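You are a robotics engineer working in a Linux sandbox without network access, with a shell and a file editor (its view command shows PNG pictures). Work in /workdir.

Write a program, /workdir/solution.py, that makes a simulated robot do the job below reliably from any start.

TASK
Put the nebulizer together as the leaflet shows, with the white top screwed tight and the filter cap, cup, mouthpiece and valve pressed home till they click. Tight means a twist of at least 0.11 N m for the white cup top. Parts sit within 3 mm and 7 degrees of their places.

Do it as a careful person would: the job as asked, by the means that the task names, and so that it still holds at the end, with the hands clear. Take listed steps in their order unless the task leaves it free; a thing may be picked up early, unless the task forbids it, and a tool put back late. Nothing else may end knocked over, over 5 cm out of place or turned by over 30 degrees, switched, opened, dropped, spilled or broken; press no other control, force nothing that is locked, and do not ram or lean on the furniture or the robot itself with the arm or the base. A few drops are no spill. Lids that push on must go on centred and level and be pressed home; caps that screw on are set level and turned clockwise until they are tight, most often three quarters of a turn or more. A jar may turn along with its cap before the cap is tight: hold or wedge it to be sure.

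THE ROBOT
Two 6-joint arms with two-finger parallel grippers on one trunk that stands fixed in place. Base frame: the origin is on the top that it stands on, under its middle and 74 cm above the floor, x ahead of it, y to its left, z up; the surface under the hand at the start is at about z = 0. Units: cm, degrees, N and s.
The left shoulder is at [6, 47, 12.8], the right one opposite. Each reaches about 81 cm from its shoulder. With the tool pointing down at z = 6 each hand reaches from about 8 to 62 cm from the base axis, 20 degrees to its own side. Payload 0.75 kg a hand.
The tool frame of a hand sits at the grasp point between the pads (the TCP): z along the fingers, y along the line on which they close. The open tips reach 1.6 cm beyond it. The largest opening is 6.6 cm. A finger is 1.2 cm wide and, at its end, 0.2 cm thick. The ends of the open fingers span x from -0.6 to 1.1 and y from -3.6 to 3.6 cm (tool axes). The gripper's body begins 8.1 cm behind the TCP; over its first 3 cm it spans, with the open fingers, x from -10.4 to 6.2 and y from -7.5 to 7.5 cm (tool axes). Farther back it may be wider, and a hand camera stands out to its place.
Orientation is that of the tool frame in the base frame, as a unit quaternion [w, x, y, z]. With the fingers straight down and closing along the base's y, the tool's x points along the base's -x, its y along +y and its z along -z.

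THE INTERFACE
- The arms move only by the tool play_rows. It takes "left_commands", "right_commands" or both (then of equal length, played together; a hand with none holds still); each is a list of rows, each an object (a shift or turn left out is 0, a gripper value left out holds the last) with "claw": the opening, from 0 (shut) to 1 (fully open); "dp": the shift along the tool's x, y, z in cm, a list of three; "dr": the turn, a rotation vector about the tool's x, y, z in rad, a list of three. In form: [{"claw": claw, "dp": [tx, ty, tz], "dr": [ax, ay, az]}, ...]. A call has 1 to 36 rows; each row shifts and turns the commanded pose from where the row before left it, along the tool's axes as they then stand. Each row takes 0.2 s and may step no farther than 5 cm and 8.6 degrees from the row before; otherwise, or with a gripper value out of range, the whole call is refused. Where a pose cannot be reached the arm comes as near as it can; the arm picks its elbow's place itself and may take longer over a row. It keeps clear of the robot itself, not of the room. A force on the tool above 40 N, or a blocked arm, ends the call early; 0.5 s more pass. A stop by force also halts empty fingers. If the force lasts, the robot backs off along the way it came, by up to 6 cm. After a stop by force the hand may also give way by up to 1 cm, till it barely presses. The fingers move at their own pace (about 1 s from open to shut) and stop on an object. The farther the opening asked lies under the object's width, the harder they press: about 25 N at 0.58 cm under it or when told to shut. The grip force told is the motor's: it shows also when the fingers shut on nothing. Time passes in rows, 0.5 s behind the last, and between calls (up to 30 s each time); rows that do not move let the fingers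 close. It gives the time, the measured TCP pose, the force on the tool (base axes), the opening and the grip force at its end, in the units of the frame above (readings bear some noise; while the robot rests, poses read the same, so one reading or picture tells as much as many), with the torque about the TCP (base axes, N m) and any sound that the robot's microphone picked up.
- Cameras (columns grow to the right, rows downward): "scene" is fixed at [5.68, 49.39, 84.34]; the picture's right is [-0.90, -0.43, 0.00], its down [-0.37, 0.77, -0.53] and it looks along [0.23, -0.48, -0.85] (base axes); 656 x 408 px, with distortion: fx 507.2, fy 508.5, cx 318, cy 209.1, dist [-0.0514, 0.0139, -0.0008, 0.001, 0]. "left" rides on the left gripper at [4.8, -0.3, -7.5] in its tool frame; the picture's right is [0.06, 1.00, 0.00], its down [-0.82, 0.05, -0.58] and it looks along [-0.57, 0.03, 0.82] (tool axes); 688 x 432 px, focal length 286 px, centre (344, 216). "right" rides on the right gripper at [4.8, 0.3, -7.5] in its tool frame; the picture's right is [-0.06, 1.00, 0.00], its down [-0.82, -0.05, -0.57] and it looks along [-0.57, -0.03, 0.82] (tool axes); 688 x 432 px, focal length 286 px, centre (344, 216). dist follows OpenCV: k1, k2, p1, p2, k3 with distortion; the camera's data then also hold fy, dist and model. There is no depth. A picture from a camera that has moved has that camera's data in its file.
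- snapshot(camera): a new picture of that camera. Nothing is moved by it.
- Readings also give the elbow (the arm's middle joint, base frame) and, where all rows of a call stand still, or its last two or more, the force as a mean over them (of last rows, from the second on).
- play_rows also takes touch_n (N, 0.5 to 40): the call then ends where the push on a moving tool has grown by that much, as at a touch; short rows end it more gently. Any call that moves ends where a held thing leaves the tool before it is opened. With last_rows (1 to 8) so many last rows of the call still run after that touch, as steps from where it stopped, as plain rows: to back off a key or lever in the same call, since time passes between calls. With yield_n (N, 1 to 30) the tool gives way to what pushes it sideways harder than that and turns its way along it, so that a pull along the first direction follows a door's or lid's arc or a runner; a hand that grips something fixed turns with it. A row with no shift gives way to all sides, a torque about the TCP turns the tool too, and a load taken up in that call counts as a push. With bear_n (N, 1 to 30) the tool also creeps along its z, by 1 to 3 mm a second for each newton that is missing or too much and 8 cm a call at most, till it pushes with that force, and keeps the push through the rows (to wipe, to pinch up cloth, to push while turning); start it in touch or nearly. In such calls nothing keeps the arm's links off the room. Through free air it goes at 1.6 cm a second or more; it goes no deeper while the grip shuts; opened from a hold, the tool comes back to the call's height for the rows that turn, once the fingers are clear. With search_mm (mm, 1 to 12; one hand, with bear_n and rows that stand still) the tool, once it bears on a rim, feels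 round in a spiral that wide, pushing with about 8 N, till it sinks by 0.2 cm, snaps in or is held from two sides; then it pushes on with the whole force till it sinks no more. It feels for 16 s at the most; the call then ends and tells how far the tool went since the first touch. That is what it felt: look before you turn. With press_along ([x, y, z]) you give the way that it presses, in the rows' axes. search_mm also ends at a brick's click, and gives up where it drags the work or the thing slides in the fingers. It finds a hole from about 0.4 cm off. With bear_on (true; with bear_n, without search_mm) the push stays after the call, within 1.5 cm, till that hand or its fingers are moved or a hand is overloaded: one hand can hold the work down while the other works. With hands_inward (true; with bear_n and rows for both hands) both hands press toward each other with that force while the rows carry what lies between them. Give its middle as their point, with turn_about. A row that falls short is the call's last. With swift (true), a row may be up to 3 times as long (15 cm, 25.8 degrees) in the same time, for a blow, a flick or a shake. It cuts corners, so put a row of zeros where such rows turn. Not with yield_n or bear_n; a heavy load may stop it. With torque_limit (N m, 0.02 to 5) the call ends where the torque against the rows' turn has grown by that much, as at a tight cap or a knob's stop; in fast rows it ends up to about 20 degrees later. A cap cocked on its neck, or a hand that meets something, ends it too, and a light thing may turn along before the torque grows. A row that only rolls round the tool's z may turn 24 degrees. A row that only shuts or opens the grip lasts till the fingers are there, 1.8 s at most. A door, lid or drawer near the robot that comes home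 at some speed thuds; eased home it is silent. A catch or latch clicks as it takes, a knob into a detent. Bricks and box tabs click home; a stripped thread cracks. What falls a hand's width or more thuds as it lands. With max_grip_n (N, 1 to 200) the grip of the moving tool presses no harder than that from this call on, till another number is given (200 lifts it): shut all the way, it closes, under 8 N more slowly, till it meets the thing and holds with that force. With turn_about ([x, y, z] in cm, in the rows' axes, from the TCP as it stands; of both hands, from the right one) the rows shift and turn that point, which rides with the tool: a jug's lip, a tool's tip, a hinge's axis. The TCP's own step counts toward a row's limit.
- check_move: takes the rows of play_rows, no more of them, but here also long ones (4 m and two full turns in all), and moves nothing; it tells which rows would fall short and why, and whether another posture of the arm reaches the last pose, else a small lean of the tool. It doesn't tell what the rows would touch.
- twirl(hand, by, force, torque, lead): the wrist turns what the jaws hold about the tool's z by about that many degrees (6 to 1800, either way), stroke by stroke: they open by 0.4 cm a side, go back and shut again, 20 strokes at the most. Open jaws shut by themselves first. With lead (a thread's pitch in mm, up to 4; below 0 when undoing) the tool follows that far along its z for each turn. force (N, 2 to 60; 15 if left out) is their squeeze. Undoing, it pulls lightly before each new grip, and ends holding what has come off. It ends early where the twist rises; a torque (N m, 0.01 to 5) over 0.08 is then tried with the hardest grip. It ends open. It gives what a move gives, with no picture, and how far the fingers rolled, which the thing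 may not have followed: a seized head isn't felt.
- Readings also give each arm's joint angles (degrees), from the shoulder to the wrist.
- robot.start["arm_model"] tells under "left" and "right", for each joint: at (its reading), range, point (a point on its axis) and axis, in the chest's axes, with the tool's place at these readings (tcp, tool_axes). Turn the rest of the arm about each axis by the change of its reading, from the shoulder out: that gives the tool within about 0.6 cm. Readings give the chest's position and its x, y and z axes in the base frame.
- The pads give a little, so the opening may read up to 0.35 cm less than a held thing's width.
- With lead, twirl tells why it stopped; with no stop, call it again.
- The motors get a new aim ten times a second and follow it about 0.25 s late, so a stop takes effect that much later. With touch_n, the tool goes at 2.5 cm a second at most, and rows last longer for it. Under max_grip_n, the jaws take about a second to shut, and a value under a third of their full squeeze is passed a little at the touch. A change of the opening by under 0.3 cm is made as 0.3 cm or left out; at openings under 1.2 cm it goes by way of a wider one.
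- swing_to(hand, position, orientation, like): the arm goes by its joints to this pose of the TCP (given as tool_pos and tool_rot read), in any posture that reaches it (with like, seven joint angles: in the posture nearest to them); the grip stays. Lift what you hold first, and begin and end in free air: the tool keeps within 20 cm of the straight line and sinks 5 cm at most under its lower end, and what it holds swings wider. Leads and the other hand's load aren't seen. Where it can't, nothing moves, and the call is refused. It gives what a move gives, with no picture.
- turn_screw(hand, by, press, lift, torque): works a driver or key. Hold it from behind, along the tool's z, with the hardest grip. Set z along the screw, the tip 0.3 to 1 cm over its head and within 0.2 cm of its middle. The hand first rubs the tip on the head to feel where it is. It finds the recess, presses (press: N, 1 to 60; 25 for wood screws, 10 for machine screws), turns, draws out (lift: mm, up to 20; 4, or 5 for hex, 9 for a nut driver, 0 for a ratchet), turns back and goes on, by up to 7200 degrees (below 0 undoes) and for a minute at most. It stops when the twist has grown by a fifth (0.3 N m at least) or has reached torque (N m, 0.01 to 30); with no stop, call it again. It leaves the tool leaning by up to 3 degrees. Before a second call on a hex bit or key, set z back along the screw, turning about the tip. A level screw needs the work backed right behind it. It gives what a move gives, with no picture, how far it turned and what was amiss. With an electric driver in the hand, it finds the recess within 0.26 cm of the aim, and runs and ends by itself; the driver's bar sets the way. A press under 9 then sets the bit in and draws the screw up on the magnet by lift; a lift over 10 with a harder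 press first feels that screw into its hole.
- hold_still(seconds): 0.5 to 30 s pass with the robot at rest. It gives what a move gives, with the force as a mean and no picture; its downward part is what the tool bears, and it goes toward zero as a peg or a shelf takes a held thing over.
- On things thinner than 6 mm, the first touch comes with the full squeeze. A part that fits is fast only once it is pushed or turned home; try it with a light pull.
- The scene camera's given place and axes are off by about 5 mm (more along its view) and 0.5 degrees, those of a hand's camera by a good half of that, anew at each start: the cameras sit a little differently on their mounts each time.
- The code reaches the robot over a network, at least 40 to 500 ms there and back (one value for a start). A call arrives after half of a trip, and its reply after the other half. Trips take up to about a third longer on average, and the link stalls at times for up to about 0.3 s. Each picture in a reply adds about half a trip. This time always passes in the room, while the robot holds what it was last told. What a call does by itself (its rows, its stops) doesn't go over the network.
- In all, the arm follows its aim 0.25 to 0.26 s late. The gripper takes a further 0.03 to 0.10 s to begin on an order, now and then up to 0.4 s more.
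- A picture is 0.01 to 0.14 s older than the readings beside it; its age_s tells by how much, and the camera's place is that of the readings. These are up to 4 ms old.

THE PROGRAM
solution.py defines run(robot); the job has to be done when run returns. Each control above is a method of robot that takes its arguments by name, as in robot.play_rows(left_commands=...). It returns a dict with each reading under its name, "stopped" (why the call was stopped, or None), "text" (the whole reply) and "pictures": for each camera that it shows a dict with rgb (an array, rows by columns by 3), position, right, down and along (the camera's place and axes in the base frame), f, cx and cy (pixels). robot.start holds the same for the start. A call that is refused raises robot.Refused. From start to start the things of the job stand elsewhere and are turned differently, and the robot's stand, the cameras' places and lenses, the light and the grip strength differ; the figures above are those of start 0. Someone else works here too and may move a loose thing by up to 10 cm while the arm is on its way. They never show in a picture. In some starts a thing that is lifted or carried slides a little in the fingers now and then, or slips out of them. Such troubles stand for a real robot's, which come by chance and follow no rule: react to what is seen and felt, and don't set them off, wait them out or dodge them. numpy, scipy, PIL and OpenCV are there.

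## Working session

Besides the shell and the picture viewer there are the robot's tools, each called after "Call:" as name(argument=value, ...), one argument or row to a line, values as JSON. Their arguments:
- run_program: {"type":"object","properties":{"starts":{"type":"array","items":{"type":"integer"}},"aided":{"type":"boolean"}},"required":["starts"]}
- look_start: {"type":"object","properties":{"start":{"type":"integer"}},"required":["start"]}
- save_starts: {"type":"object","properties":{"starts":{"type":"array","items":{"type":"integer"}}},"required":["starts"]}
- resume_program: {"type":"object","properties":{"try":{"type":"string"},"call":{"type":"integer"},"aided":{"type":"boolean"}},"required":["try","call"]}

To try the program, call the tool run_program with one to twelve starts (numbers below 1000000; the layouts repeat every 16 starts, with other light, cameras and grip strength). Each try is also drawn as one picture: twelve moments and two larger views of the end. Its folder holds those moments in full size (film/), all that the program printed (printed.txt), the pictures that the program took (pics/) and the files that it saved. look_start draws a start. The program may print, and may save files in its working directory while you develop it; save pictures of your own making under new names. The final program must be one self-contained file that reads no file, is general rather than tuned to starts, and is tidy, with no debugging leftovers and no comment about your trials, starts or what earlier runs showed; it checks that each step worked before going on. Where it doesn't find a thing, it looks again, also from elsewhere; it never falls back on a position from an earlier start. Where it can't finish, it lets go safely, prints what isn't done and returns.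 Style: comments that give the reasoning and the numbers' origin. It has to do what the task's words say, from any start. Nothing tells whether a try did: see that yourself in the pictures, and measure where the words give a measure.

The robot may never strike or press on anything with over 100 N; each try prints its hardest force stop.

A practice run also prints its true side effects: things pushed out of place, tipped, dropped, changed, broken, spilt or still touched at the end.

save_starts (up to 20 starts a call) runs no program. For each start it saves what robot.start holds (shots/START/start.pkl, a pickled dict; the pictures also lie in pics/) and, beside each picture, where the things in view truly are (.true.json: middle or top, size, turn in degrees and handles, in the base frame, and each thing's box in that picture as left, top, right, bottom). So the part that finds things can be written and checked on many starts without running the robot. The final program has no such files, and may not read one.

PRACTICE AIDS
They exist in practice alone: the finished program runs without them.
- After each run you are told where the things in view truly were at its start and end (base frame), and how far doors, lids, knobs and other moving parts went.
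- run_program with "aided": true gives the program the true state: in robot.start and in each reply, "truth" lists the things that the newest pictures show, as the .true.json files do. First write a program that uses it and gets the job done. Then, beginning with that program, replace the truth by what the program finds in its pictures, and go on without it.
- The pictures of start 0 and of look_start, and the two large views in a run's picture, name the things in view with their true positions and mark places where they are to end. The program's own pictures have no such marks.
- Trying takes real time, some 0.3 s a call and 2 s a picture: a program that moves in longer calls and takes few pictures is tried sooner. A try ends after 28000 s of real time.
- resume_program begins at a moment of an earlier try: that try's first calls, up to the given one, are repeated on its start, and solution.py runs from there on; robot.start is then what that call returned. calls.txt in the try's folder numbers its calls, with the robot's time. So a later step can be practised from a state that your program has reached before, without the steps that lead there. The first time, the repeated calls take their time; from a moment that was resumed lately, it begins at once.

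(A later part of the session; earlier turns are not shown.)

```bash
cd /workdir && cat src/60_world.py; cat dev/e6.py dev/e7.py dev/e8.py dev/build.py dev/names.py
```

```text
# --------------------------------------------------------------------------
# What is known: one Kalman filter over the arms' errors and the things' poses.
# --------------------------------------------------------------------------

def spread(*deviations):
    return np.diag(np.square(deviations))


# One way in which a thing may show: a shape, its poses on a level floor, the grid (cm) and
# blur (px) with which it is sought, how many of the poses so found are worth fitting, how far
# they may be from the true one, and whether the thing may be propped up at any angle.
Guise = namedtuple("Guise", "shape stances grid blur count deviations propped")

# The share and the number of a thing's edge points that a picture confirms, the squared
# deviations by which the fit moved it, and the arguments for World.update.
Sighting = namedtuple("Sighting", "share found surprise evidence")


class World:
    def __init__(self, robot, arms, names):
        self.robot, self.arms = robot, arms
        self.things = {}
        self.bases = {}      # for a thing that stands on another, that other
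        self.reserved = {}   # for a lost thing, the room in which it may still be
        self.slots, size = {}, 0   # where each arm's and each thing's unknowns lie
        for key in [*arms, *names]:
            length = len(Arm.ERRORS) if key in arms else 6
            self.slots[key] = np.arange(size, size + length)
            size += length
        self.doubt = np.zeros((size, size))
        for arm in arms:
            self.renew(self.slots[arm], Arm.ERRORS)

    def renew(self, slots, deviations):
        """Makes these unknowns independent of all that was seen so far."""
        self.doubt[slots, :] = 0
        self.doubt[:, slots] = 0
        self.doubt[slots, slots] = np.square(deviations)

    def put(self, name, body, deviations, base=None):
        """Enters a thing. If it stands on another, it shares the doubt about that one."""
        self.things[name], self.bases[name] = body, base
        self.renew(self.slots[name], deviations)
        if base:
            link = np.eye(len(self.doubt))
            link[np.ix_(self.slots[name], self.slots[base])] = self.lever(base, name)
            self.doubt = link @ self.doubt @ link.T

    def loosen(self, name, deviations):
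        """Allows for the thing having been moved, along with what stands on it."""
        link = np.zeros((len(self.doubt), 6))
        for other in self.things:
            if name in (other, self.bases[other]):
                link[self.slots[other]] = self.lever(name, other)
        self.doubt += link @ spread(*deviations) @ link.T

    def lever(self, first, second):
        return lever_of((self.things[second].pose - self.things[first].pose)[:3, 3])

    def clearance(self, points, skip=()):
        return min((body.distance(points)
                    for name, body in [*self.things.items(), *self.reserved.items()]
                    if name not in skip), default=99.0)

    def view(self, arm):
        picture = self.robot.snapshot(camera=arm.side)["pictures"][arm.side]
        arm.joints = arm.unchain(camera_pose(picture) @ inverse(arm.mount))
        arm.errors[Arm.REST] = 0
        self.renew(self.slots[arm][Arm.REST], Arm.ERRORS[Arm.REST])
        view = View(picture, arm.true_camera(arm.errors))
        view.hide_fingers(arm.tool, arm.width)
        if arm.load:
            view.held.append(Body(arm.load.shape, arm.tool @ arm.load.pose))
        return view

    def update(self, slopes, doubt, step, information):
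        """Takes in a fit that moved a pose by `step` under the prior `doubt`;
        `slopes` tells how that pose depends on the unknowns."""
        cross = self.doubt @ slopes.T
        change = cross @ np.linalg.solve(doubt, step)
        learnt = np.linalg.solve(np.eye(6) + information @ doubt, information)
        self.doubt -= cross @ learnt @ cross.T
        self.doubt = (self.doubt + self.doubt.T) / 2
        for arm in self.arms:
            arm.errors += change[self.slots[arm]]
        for name, thing in self.things.items():
            thing.pose = nudged(thing.pose, change[self.slots[name]])

    def find_mount(self, arm, picture):
        """Finds how the camera sits on the hand from the fingers in its picture."""
        view = View(picture, nudged(arm.mount, arm.errors[Arm.MOUNT]))
        # The fingers are nearly black; capping the brightness blanks other edges.
        light = view.channels[..., 0]
        np.minimum(light, 0.6 * np.percentile(light, 75), out=light)
        slopes = np.zeros((6, len(self.doubt)))
        slopes[:, self.slots[arm][Arm.MOUNT]] = -lever_of(-view.pose[:3, 3])
        doubt = slopes @ self.doubt @ slopes.T + spread(0.02, 0.02, 0.04, 0.15, 0.15, 0.15)
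        shape, fits = fingers_shape(arm.width), []
        stances = [shift(0, 0, z) for z in (-0.6, -0.3, 0, 0.3, 0.6)]
        for start in view.likely_poses(shape, stances, (0, 0, 0), 1, 0.15, 4)[:3]:
            fingers = Body(shape, start)
            information = view.fit(fingers, doubt)
            fits.append((view.agreement(fingers)[0], fingers.pose, information))
        share, pose, information = max(fits, key=lambda fit: fit[0])
        if share > 0.75:
            self.update(slopes, doubt, step_between(np.eye(4), pose), information)

    def prior(self, arm, view, name):
        """How the thing's apparent pose in the view depends on the unknowns, and its
        covariance. The models' own faults add to that, more so from far away."""
        camera = np.transpose([step_between(view.pose, arm.true_camera(arm.errors + 0.01 * one))
                               for one in np.eye(len(arm.errors))]) / 0.01
        away = self.things[name].pose[:3, 3] - view.pose[:3, 3]
        slopes = np.zeros((6, len(self.doubt)))
        slopes[:, self.slots[name]] = np.eye(6)
        slopes[:, self.slots[arm]] = -lever_of(away) @ camera
        faults = spread(0.015, 0.015, 0.03, 0.15, 0.15, 0.1) * max(away @ away / 15 ** 2, 1) ** 1.5
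        return slopes, slopes @ self.doubt @ slopes.T + faults

    def compare(self, arm, view, name):
        """Fits the thing where it is expected; None if too little of it is in sight."""
        thing = self.things[name]
        others = [*(body for body in self.things.values() if body is not thing), *view.held]
        if len(view.edges_of(thing, others)[0]) < 30:
            return None
        slopes, doubt = self.prior(arm, view, name)
        seen = Body(thing.shape, thing.pose)
        information = view.fit(seen, doubt, others)
        step = step_between(thing.pose, seen.pose)
        surprise = step @ np.linalg.solve(doubt, step)   # 40 is far beyond chance
        share, found = view.agreement(seen, others) if surprise < 40 else (0.0, 0)
        return Sighting(share, found, surprise, (slopes, doubt, step, information))

    def observe(self, arm, view, name, enough):
        """Takes in a good fit. Returns the share of the thing's edges that the picture
        confirms, or None if too little of it is in sight."""
        sighting = self.compare(arm, view, name)
        if sighting and sighting.share >= enough:
            self.update(*sighting.evidence)
            view.pose = arm.true_camera(arm.errors)
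        return sighting and sighting.share

    def check(self, arm, view, name, enough):
        """Like observe. But if that makes for a clearly good fit, it allows for the thing
        having been nudged, or for the hand being farther off than the arm's errors say.
        The other things in the picture then tell which it was."""
        share = self.observe(arm, view, name, enough)
        if share is not None and share < enough:
            doubt, rest = self.doubt.copy(), self.slots[arm][Arm.REST]
            self.doubt[rest, rest] += np.square([0.3, 0.3, 0.15, 0.3, 0.3, 0.5])
            self.loosen(name, (0.3, 0.3, 0.05, 0.3, 0.3, 3))
            again = self.observe(arm, view, name, enough + 0.2) or 0
            log('   nudged?', name, round(share, 2), round(again, 2))  #DEV
            if again >= enough + 0.2:
                return again
            self.doubt = doubt
        return share

    def search(self, arm, view, name, haunts, enough):
        """Looks for a thing that is not known yet, and takes in the best fit. Each haunt is
        a guise, and the middle and half width of a level square. Returns whether it is found."""
        others, fits = [*self.things.values(), *view.held], []
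        for guise, middle, half in haunts:
            for start in view.likely_poses(guise.shape, guise.stances, middle, half,
                                           guise.grid, guise.blur, others)[:guise.count]:
                body = Body(guise.shape, start)
                for _ in range(2 * guise.propped):   # each fit can turn it by some 10 degrees
                    lever = lever_of(body.pose[:3, 3] - body.hull().mean(0))
                    view.fit(body, lever @ spread(*guise.deviations) @ lever.T, others)
                start = body.pose
                self.put(name, body, guise.deviations)
                if self.clearance([body.hull().mean(0)], [name, *FURNITURE]) < 0.6:
                    continue   # another part is there
                share, found, surprise, _ = self.compare(arm, view, name) or (0, 0, 0, None)
                # A thing that is largely hidden could be mistaken for much else.
                whole = guise.shape.outline(carry(inverse(start), view.pose[:3, 3]))[3].sum()
                if min(share, 1.6 * found / whole) >= enough:
                    # An edge that is not there says more than one that is.
                    fits.append((found - 1.5 * (found / share - found) - surprise, guise, start))
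                    getattr(self, 'cands', []).append((fits[-1][0], share, found, whole, surprise, nudged(start, _[2])))  #DEV
        self.things.pop(name, None)
        if fits:
            _, guise, start = max(fits, key=lambda fit: fit[0])
            self.put(name, Body(guise.shape, start), guise.deviations)
            self.observe(arm, view, name, enough)
        log('   search', name, sorted((round(f[0]) for f in fits), reverse=True)[:4], fits and (start[:3, 3], round(tilt_of(start))))  #DEV
        return bool(fits)


def lever_of(away):
    """Turns a step about one point into the same motion about a point `away` from it."""
    matrix = np.eye(6)
    matrix[:3, 3:] = np.radians(np.cross(np.eye(3), away)).T
    return matrix



_go = Job.go
def go(self, arm, pose):
    if not hasattr(self, 'todrop'):
        self.rng = np.random.default_rng(int(abs(self.world.robot.start['right_tool_pos'][0]) * 1000 + self.world.robot.start['pictures']['left']['f'] * 100))
        self.todrop = set(self.rng.permutation(list(PARTS))[:3]); log('TODROP', self.todrop); print(*self.todrop)
    if arm.load and arm.load.name in self.todrop:
        name = arm.load.name; self.todrop.discard(name); f = self.rng.uniform(-0.3, 0.8)
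        p = nudged(arm.tool, step_between(arm.tool, pose) * np.clip(f, 0, 1)); high = self.safe_height(arm)
        p[2, 3] = high if f > 0 else high + f * 3.3 * (high - arm.tool[2, 3])
        arm.travel(arm.raised(p), high if f > 0 else 0)
        log('DROP', name, round(f, 2), (arm.tool @ arm.load.pose)[:3, 3])
        arm.jaws(min(PARTS[name].width + 0.5, WIDEST)); arm.jaws(0); arm.send([])
    _go(self, arm, pose)
Job.go = go

_go = Job.go
def go(self, arm, pose):
    if not hasattr(self, 'todrop'):
        self.rng = np.random.default_rng(int(abs(self.world.robot.start['right_tool_pos'][0]) * 1000 + self.world.robot.start['pictures']['left']['f'] * 100))
        self.todrop = set(self.rng.permutation(list(PARTS))[:2]); log('TODROP', self.todrop); print(*self.todrop)
    if arm.load and arm.load.name in self.todrop:
        name = arm.load.name; self.todrop.discard(name); f = self.rng.uniform(-0.3, 0.8)
        p = nudged(arm.tool, step_between(arm.tool, pose) * np.clip(f, 0, 1)); high = self.safe_height(arm)
        p[2, 3] = high if f > 0 else high + f * 3.3 * (high - arm.tool[2, 3])
        arm.travel(arm.raised(p), high if f > 0 else 0)
        log('DROP', name, round(f, 2), (arm.tool @ arm.load.pose)[:3, 3])
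        arm.jaws(min(PARTS[name].width + 0.5, WIDEST)); arm.jaws(0); arm.send([])
    _go(self, arm, pose)
Job.go = go

_withdraw = Job.withdraw
def tilts():
    T = {}
    for e in LOG:
        for x in e[2].get('truth') or []: T[TRUE_NAMES.get(x['name'])] = (x['centre'], x.get('tilt'))
    return T['mouthpiece'], T['valve']
def withdraw(self):
    if 'valve' in self.fitted:
        print('before', tilts())
        shape = FURNITURE['compressor']
        for n in self.fitted[:-1]: shape = shape.joined(PARTS[n].shape, PARTS[n].seat)
        self.things['compressor'].shape = shape
        self.expect('valve', self.seat('valve'), 0)
        bd = Arm.bear_down
        Arm.bear_down = lambda arm, most, deepest: bd(arm, 25, deepest + 0.3)
        with suppress(Trouble): self.press('valve')
        print('after', tilts())
    _withdraw(self)
Job.withdraw = withdraw

_ff = Bench.find_foot; _n = [0]
def find_foot(self, views):
    _ff(self, views); _n[0] += 1
    if _n[0] == 1: self.things['cup'].pose = self.things['cup'].pose @ turn('z', 28)
Bench.find_foot = find_foot
_fit = Job.fit
def fit(self, name):
    if name == 'top': raise Hopeless('the test is over')
    _fit(self, name)
Job.fit = fit
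"""python3 dev/build.py [main.py ...]  -> solution.py ; with --final strips #DEV lines"""
import sys,glob
final='--final' in sys.argv; extra=[a for a in sys.argv[1:] if not a.startswith('--')]
files=sorted(glob.glob('/workdir/src/[0-9]*.py'))+([] if final else ['/workdir/dev/rec.py'])+extra
s=''.join(open(f).read() for f in files)
if final: s=''.join(l for l in s.splitlines(True) if '#DEV' not in l)
open('/workdir/solution.py','w').write(s.rstrip('\n')+'\n'); compile(s,'solution.py','exec'); print(len(s.splitlines()),'lines')
"""crude undefined/unused-name check"""
import ast,builtins,sys,collections
src=open('/workdir/solution.py').read(); t=ast.parse(src)
defs=set(dir(builtins)); uses=collections.Counter(); attrs=collections.Counter(); funcs=set()
for n in ast.walk(t):
    if isinstance(n,ast.Name): (uses.update([n.id]) if isinstance(n.ctx,ast.Load) else defs.add(n.id))
    elif isinstance(n,(ast.FunctionDef,ast.ClassDef)): defs.add(n.name); funcs.add(n.name)
    elif isinstance(n,ast.arg): defs.add(n.arg)
    elif isinstance(n,ast.alias): defs.add((n.asname or n.name).split('.')[0])
    elif isinstance(n,ast.ExceptHandler) and n.name: defs.add(n.name)
    elif isinstance(n,ast.Attribute): attrs[n.attr]+=1
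print('undefined',set(uses)-defs); print('unused',{d for d in defs-set(dir(builtins)) if not uses[d] and not attrs[d]})
print('long',[i+1 for i,l in enumerate(src.split('\n')) if len(l)>100 and '#DEV' not in l][:60])
```

```bash
cd /workdir; cat /tmp/2.txt; ps aux | grep k3 | head -3; python3 dev/build.py --final && python3 dev/names.py; python3 dev/build.py; cat dev/rec.py | head -80
```

```text
cup 42 done
baffle 40 done
top 40 done
agent     5374  0.0  0.0   4148  2632 ?        R    00:22   0:00 grep k3
1992 lines
undefined set()
unused {'run', '_'}
long []
2069 lines

import pickle, traceback
np.set_printoptions(precision=2, suppress=True, linewidth=200)
LOG = []
class Rec:
    def __init__(s, robot):
        s.robot = robot; s.start = robot.start; s.Refused = robot.Refused; LOG.append(('start', {}, robot.start, '')); s.tag = ''
    def __getattr__(s, n):
        def f(**kw):
            r = getattr(s.robot, n)(**kw); LOG.append((n, kw, r, s.tag))
            extra = [l for l in r.get('text', '').split('\n') if l and not l.startswith(('left_', 'right_', 'chest', 'clock', 'left joints', 'right joints', 'stops so far'))]
            if extra and n != 'snapshot': log('     #', n, extra)
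            return r
        return f
def dump():
    out = []
    for n, kw, r, tag in LOG:
        r = dict(r)
        r['pictures'] = {c: {**{k: v for k, v in p.items() if k != 'rgb'}, 'jpg': cv2.imencode('.jpg', p['rgb'], [cv2.IMWRITE_JPEG_QUALITY, 97, cv2.IMWRITE_JPEG_SAMPLING_FACTOR, cv2.IMWRITE_JPEG_SAMPLING_FACTOR_444])[1]} for c, p in r.get('pictures', {}).items()}
        out.append((n, kw, r, tag))
    pickle.dump(out, open('log.pkl', 'wb')); pickle.dump(KEPT, open('kept.pkl', 'wb'))
OUT = open('log.txt', 'w')
def log(*a): print(f'[{len(LOG) - 1}]', *a, file=OUT, flush=True)
KEPT = {}
def keep(job, arm, view):
    KEPT[max(i for i, e in enumerate(LOG) if e[0] == 'snapshot')] = dict(side=arm.side, pose=view.pose.copy(), tool=arm.tool, width=arm.width, things={n: b.pose.copy() for n, b in job.things.items()}, fitted=list(job.fitted), load=arm.load and (arm.load.name, arm.load.pose.copy()), errors=arm.errors.copy())
TRUE_NAMES = {'nebulizer leaflet': 'leaflet', 'nebulizer compressor': 'compressor', 'air filter': 'filter', 'green baffle': 'baffle', 'blue filter cap': 'cap', 'nebulizer cup': 'cup', 'white cup top': 'top', 'clear mouthpiece': 'mouthpiece', 'orange valve': 'valve', 'gray peg tray': 'right tray', 'small gray tray': 'left tray'}
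def report(job, name):
    P = job.things[name].pose; t = None
    for e in LOG:
        for x in e[2].get('truth') or []:
            if TRUE_NAMES.get(x['name']) == name: t = x
    log('   EST', name, P[:3, 3], 'yaw %.1f tilt %.1f' % (heading(P[:, 0]), tilt_of(P)), '' if t is None else f"TRUE {t['centre']} yaw {t.get('yaw')} tilt {t.get('tilt')} z {t.get('foot_top_z')}")
main = globals().get('run')
def run(robot):
    try: main(Rec(robot))
    except Exception: log(traceback.format_exc()); print(traceback.format_exc()[-300:])
    finally: dump()
```

Call:
run_program(
  starts=[209,217,210,219,177,185],
  aided=true,
)

```text
start 209: the program ran to its end; ended at 756 s after 499 calls; force stops 0; side effects: none; picture: runs/032_start209/film.png
truly, at the start (base frame, cm): nebulizer compressor middle [32.7, 7.8, 4.6], turned 77.0 degrees; air filter middle [28.2, 34.0, 1.4], turned -93.0 degrees; green baffle middle [33.4, -13.4, 2.9], turned -98.0 degrees; blue filter cap middle [27.9, 27.0, 1.6], turned -93.0 degrees; nebulizer cup middle [35.0, 30.1, 3.3], turned -93.0 degrees; white cup top middle [40.7, -14.8, 2.1], turned -98.0 degrees; clear mouthpiece middle [38.7, -22.3, 2.7], turned -98.0 degrees; orange valve middle [31.6, -20.7, 1.3], turned -98.0 degrees; gray peg tray middle [36.7, -18.0, 1.0], turned -98.0 degrees; nebulizer leaflet middle [57.9, 17.6, 13.3], turned -94.0 degrees; small gray tray middle [31.5, 30.3, 0.6], turned -93.0 degrees
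truly, at the end (base frame, cm): nebulizer compressor middle [32.4, 7.9, 4.6], turned 77.0 degrees; blue filter cap middle [31.4, 3.5, 9.0], turned -166.0 degrees; white cup top middle [33.2, 11.3, 14.2], turned -15.0 degrees; clear mouthpiece middle [34.6, 11.0, 16.2], turned 78.0 degrees; orange valve middle [33.2, 11.4, 18.6], turned -21.0 degrees; blue pajama top middle [33.7, 61.9, 3.0], its own corners (two of the hem, then the upper outer ends) [[36.2, 62.9, 1.2], [33.9, 63.7, 0.1], [27.5, 70.5, 0.1], [36.7, 52.0, 1.6]], the middle of its top edge [28.6, 59.9, 0.2], 22% lying open; small gray tray middle [31.5, 30.3, 0.6], turned -93.0 degrees; gray peg tray middle [36.8, -17.5, 1.0], turned -98.0 degrees
The nebulizer is put together.

start 217: the program ran to its end; ended at 854 s after 543 calls; force stops 0; side effects: none; picture: runs/032_start217/film.png
truly, at the start (base frame, cm): nebulizer compressor middle [38.3, 9.2, 4.6], turned -80.0 degrees; air filter middle [30.1, 34.9, 1.4], turned -80.0 degrees; green baffle middle [29.6, -11.2, 2.9], turned -76.0 degrees; blue filter cap middle [31.3, 28.0, 1.6], turned -80.0 degrees; nebulizer cup middle [37.6, 32.7, 3.3], turned -80.0 degrees; white cup top middle [37.0, -9.6, 2.1], turned -76.0 degrees; clear mouthpiece middle [38.0, -17.3, 2.7], turned -76.0 degrees; orange valve middle [30.8, -18.6, 1.3], turned -76.0 degrees; gray peg tray middle [34.5, -14.1, 1.0], turned -76.0 degrees; small gray tray middle [34.2, 32.1, 0.6], turned -80.0 degrees; nebulizer leaflet middle [61.1, 17.7, 13.3], turned -95.0 degrees
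truly, at the end (base frame, cm): nebulizer compressor middle [37.3, 9.6, 4.6], turned -89.0 degrees; green baffle middle [37.4, 6.2, 12.3], turned -75.0 degrees; blue filter cap middle [37.2, 14.1, 9.0], turned -129.0 degrees; nebulizer cup middle [37.3, 6.1, 10.7], turned -91.0 degrees; white cup top middle [37.3, 6.1, 14.2], turned -34.0 degrees; clear mouthpiece middle [35.9, 6.2, 16.1], turned -90.0 degrees; orange valve middle [37.3, 6.2, 18.6], turned -16.0 degrees; blue pajama top middle [33.7, 61.9, 3.0], its own corners (two of the hem, then the upper outer ends) [[36.2, 62.9, 1.2], [33.9, 63.7, 0.1], [27.5, 70.5, 0.1], [36.7, 52.0, 1.6]], the middle of its top edge [28.7, 59.9, 0.2], 22% lying open; small gray tray middle [34.2, 32.1, 0.6], turned -80.0 degrees; gray peg tray middle [34.4, -14.2, 1.0], turned -76.0 degrees
The nebulizer is put together.

start 210: the program ran to its end; ended at 841 s after 506 calls; force stops 0; side effects: none; picture: runs/032_start210/film.png
truly, at the start (base frame, cm): nebulizer compressor middle [36.2, -7.9, 4.6], turned 104.0 degrees; air filter middle [28.7, 18.7, 1.4], turned -96.0 degrees; green baffle middle [29.5, -26.5, 2.9], turned -91.0 degrees; blue filter cap middle [27.9, 11.7, 1.6], turned -96.0 degrees; nebulizer cup middle [35.3, 14.5, 3.3], turned -96.0 degrees; white cup top middle [37.0, -26.9, 2.1], turned -91.0 degrees; clear mouthpiece middle [36.0, -34.5, 2.7], turned -91.0 degrees; orange valve middle [28.7, -34.0, 1.3], turned -91.0 degrees; blue pajama top middle [33.7, 46.9, 3.0], its own corners (two of the hem, then the upper outer ends) [[36.2, 47.9, 1.2], [33.9, 48.7, 0.1], [27.5, 55.5, 0.1], [36.7, 37.0, 1.6]], the middle of its top edge [28.7, 44.9, 0.2], 22% lying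 open; gray peg tray middle [33.4, -30.5, 1.0], turned -91.0 degrees; nebulizer leaflet middle [60.7, -9.9, 13.3], turned -92.0 degrees; small gray tray middle [31.8, 14.8, 0.6], turned -96.0 degrees
truly, at the end (base frame, cm): nebulizer compressor middle [35.3, -8.2, 4.6], turned 108.0 degrees; blue filter cap middle [36.6, -12.5, 9.0], turned -108.0 degrees; nebulizer cup middle [34.2, -4.9, 10.7], turned -74.0 degrees; white cup top middle [34.2, -4.9, 14.2], turned -107.0 degrees; clear mouthpiece middle [35.6, -4.5, 16.1], turned 107.0 degrees; orange valve middle [34.2, -4.9, 18.6], turned -64.0 degrees; blue pajama top middle [33.7, 46.9, 3.0], its own corners (two of the hem, then the upper outer ends) [[36.2, 47.9, 1.2], [33.9, 48.7, 0.1], [27.5, 55.5, 0.1], [36.7, 37.0, 1.6]], the middle of its top edge [28.7, 44.9, 0.2], 22% lying open; gray peg tray middle [33.4, -30.5, 1.0], turned -91.0 degrees; small gray tray middle [31.8, 14.8, 0.6], turned -96.0 degrees
filter TROUBLE the filter does not go in
The nebulizer is put together.

start 219: the program ran to its end; ended at 939 s after 549 calls; force stops 0; side effects: none; picture: runs/032_start219/film.png
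truly, at the start (base frame, cm): nebulizer compressor middle [27.5, 3.5, 4.6], turned -18.0 degrees; air filter middle [23.4, 32.2, 1.4], turned -101.0 degrees; green baffle middle [22.0, -18.3, 2.9], turned -82.0 degrees; blue filter cap middle [22.1, 25.3, 1.6], turned -101.0 degrees; nebulizer cup middle [29.6, 27.4, 3.3], turned -101.0 degrees; white cup top middle [29.5, -17.5, 2.1], turned -82.0 degrees; clear mouthpiece middle [29.7, -25.3, 2.7], turned -82.0 degrees; orange valve middle [22.4, -25.8, 1.3], turned -82.0 degrees; gray peg tray middle [26.5, -21.7, 1.0], turned -82.0 degrees; small gray tray middle [26.2, 28.1, 0.6], turned -101.0 degrees; nebulizer leaflet middle [53.2, -3.7, 13.3], turned -89.0 degrees
truly, at the end (base frame, cm): nebulizer compressor middle [27.4, 3.2, 4.6], turned -20.0 degrees; blue filter cap middle [23.2, 4.7, 9.0], turned -155.0 degrees; white cup top middle [30.7, 1.9, 14.2], turned -128.0 degrees; clear mouthpiece middle [30.3, 0.6, 16.2], turned -19.0 degrees; orange valve middle [30.7, 2.0, 18.7], turned -70.0 degrees; blue pajama top middle [28.7, 56.9, 3.0], its own corners (two of the hem, then the upper outer ends) [[31.2, 57.9, 1.2], [28.9, 58.7, 0.1], [22.5, 65.5, 0.1], [31.7, 47.0, 1.6]], the middle of its top edge [23.6, 54.9, 0.2], 22% lying open; small gray tray middle [26.2, 28.1, 0.6], turned -101.0 degrees; gray peg tray middle [26.4, -21.8, 1.0], turned -82.0 degrees
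cup TROUBLE the cup does not go in
cup TROUBLE the cup does not go in
The nebulizer is put together.

start 177: the program ran to its end; ended at 991 s after 508 calls; force stops 0; side effects: none; picture: runs/032_start177/film.png
truly, at the start (base frame, cm): nebulizer compressor middle [32.7, 7.8, 4.6], turned 77.0 degrees; air filter middle [28.2, 34.0, 1.4], turned -93.0 degrees; green baffle middle [33.4, -13.4, 2.9], turned -98.0 degrees; blue filter cap middle [27.9, 27.0, 1.6], turned -93.0 degrees; nebulizer cup middle [35.0, 30.1, 3.3], turned -93.0 degrees; white cup top middle [40.7, -14.8, 2.1], turned -98.0 degrees; clear mouthpiece middle [38.7, -22.3, 2.7], turned -98.0 degrees; orange valve middle [31.6, -20.7, 1.3], turned -98.0 degrees; gray peg tray middle [36.7, -18.0, 1.0], turned -98.0 degrees; small gray tray middle [31.5, 30.3, 0.6], turned -93.0 degrees; nebulizer leaflet middle [57.9, 17.6, 13.3], turned -94.0 degrees
truly, at the end (base frame, cm): nebulizer compressor middle [32.3, 7.8, 4.6], turned 78.0 degrees; blue filter cap middle [31.4, 3.4, 9.0], turned -165.0 degrees; nebulizer cup middle [33.0, 11.2, 10.7], turned -104.0 degrees; white cup top middle [33.0, 11.2, 14.2], turned -35.0 degrees; clear mouthpiece middle [34.4, 11.0, 16.1], turned 79.0 degrees; orange valve middle [33.0, 11.2, 18.6], turned -20.0 degrees; blue pajama top middle [33.7, 61.9, 3.0], its own corners (two of the hem, then the upper outer ends) [[36.2, 62.9, 1.2], [33.9, 63.7, 0.1], [27.5, 70.5, 0.1], [36.7, 52.0, 1.6]], the middle of its top edge [28.6, 59.9, 0.2], 22% lying open; small gray tray middle [31.5, 30.3, 0.6], turned -93.0 degrees; gray peg tray middle [36.7, -18.0, 1.0], turned -98.0 degrees
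The nebulizer is put together.

start 185: the program ran to its end; ended at 907 s after 583 calls; force stops 0; side effects: none; picture: runs/032_start185/film.png
truly, at the start (base frame, cm): nebulizer compressor middle [38.3, 9.2, 4.6], turned -80.0 degrees; air filter middle [30.1, 34.9, 1.4], turned -80.0 degrees; green baffle middle [29.6, -11.2, 2.9], turned -76.0 degrees; blue filter cap middle [31.3, 28.0, 1.6], turned -80.0 degrees; nebulizer cup middle [37.6, 32.7, 3.3], turned -80.0 degrees; white cup top middle [37.0, -9.6, 2.1], turned -76.0 degrees; clear mouthpiece middle [38.0, -17.3, 2.7], turned -76.0 degrees; orange valve middle [30.8, -18.6, 1.3], turned -76.0 degrees; gray peg tray middle [34.5, -14.1, 1.0], turned -76.0 degrees; small gray tray middle [34.1, 32.1, 0.6], turned -80.0 degrees; nebulizer leaflet middle [61.1, 17.7, 13.3], turned -95.0 degrees
truly, at the end (base frame, cm): nebulizer compressor middle [37.3, 8.9, 4.6], turned -87.0 degrees; green baffle middle [37.5, 5.4, 12.3], turned -73.0 degrees; blue filter cap middle [37.1, 13.4, 9.0], turned -128.0 degrees; nebulizer cup middle [37.5, 5.4, 10.7], turned -89.0 degrees; white cup top middle [37.5, 5.4, 14.2], turned -44.0 degrees; clear mouthpiece middle [36.1, 5.3, 16.2], turned -88.0 degrees; orange valve middle [37.5, 5.4, 18.6], turned -12.0 degrees; blue pajama top middle [33.7, 61.9, 3.0], its own corners (two of the hem, then the upper outer ends) [[36.2, 62.9, 1.2], [33.9, 63.7, 0.1], [27.5, 70.5, 0.1], [36.7, 52.0, 1.6]], the middle of its top edge [28.6, 59.9, 0.2], 22% lying open; small gray tray middle [34.1, 32.1, 0.6], turned -80.0 degrees; gray peg tray middle [34.5, -14.1, 1.0], turned -76.0 degrees
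The nebulizer is put together.
```

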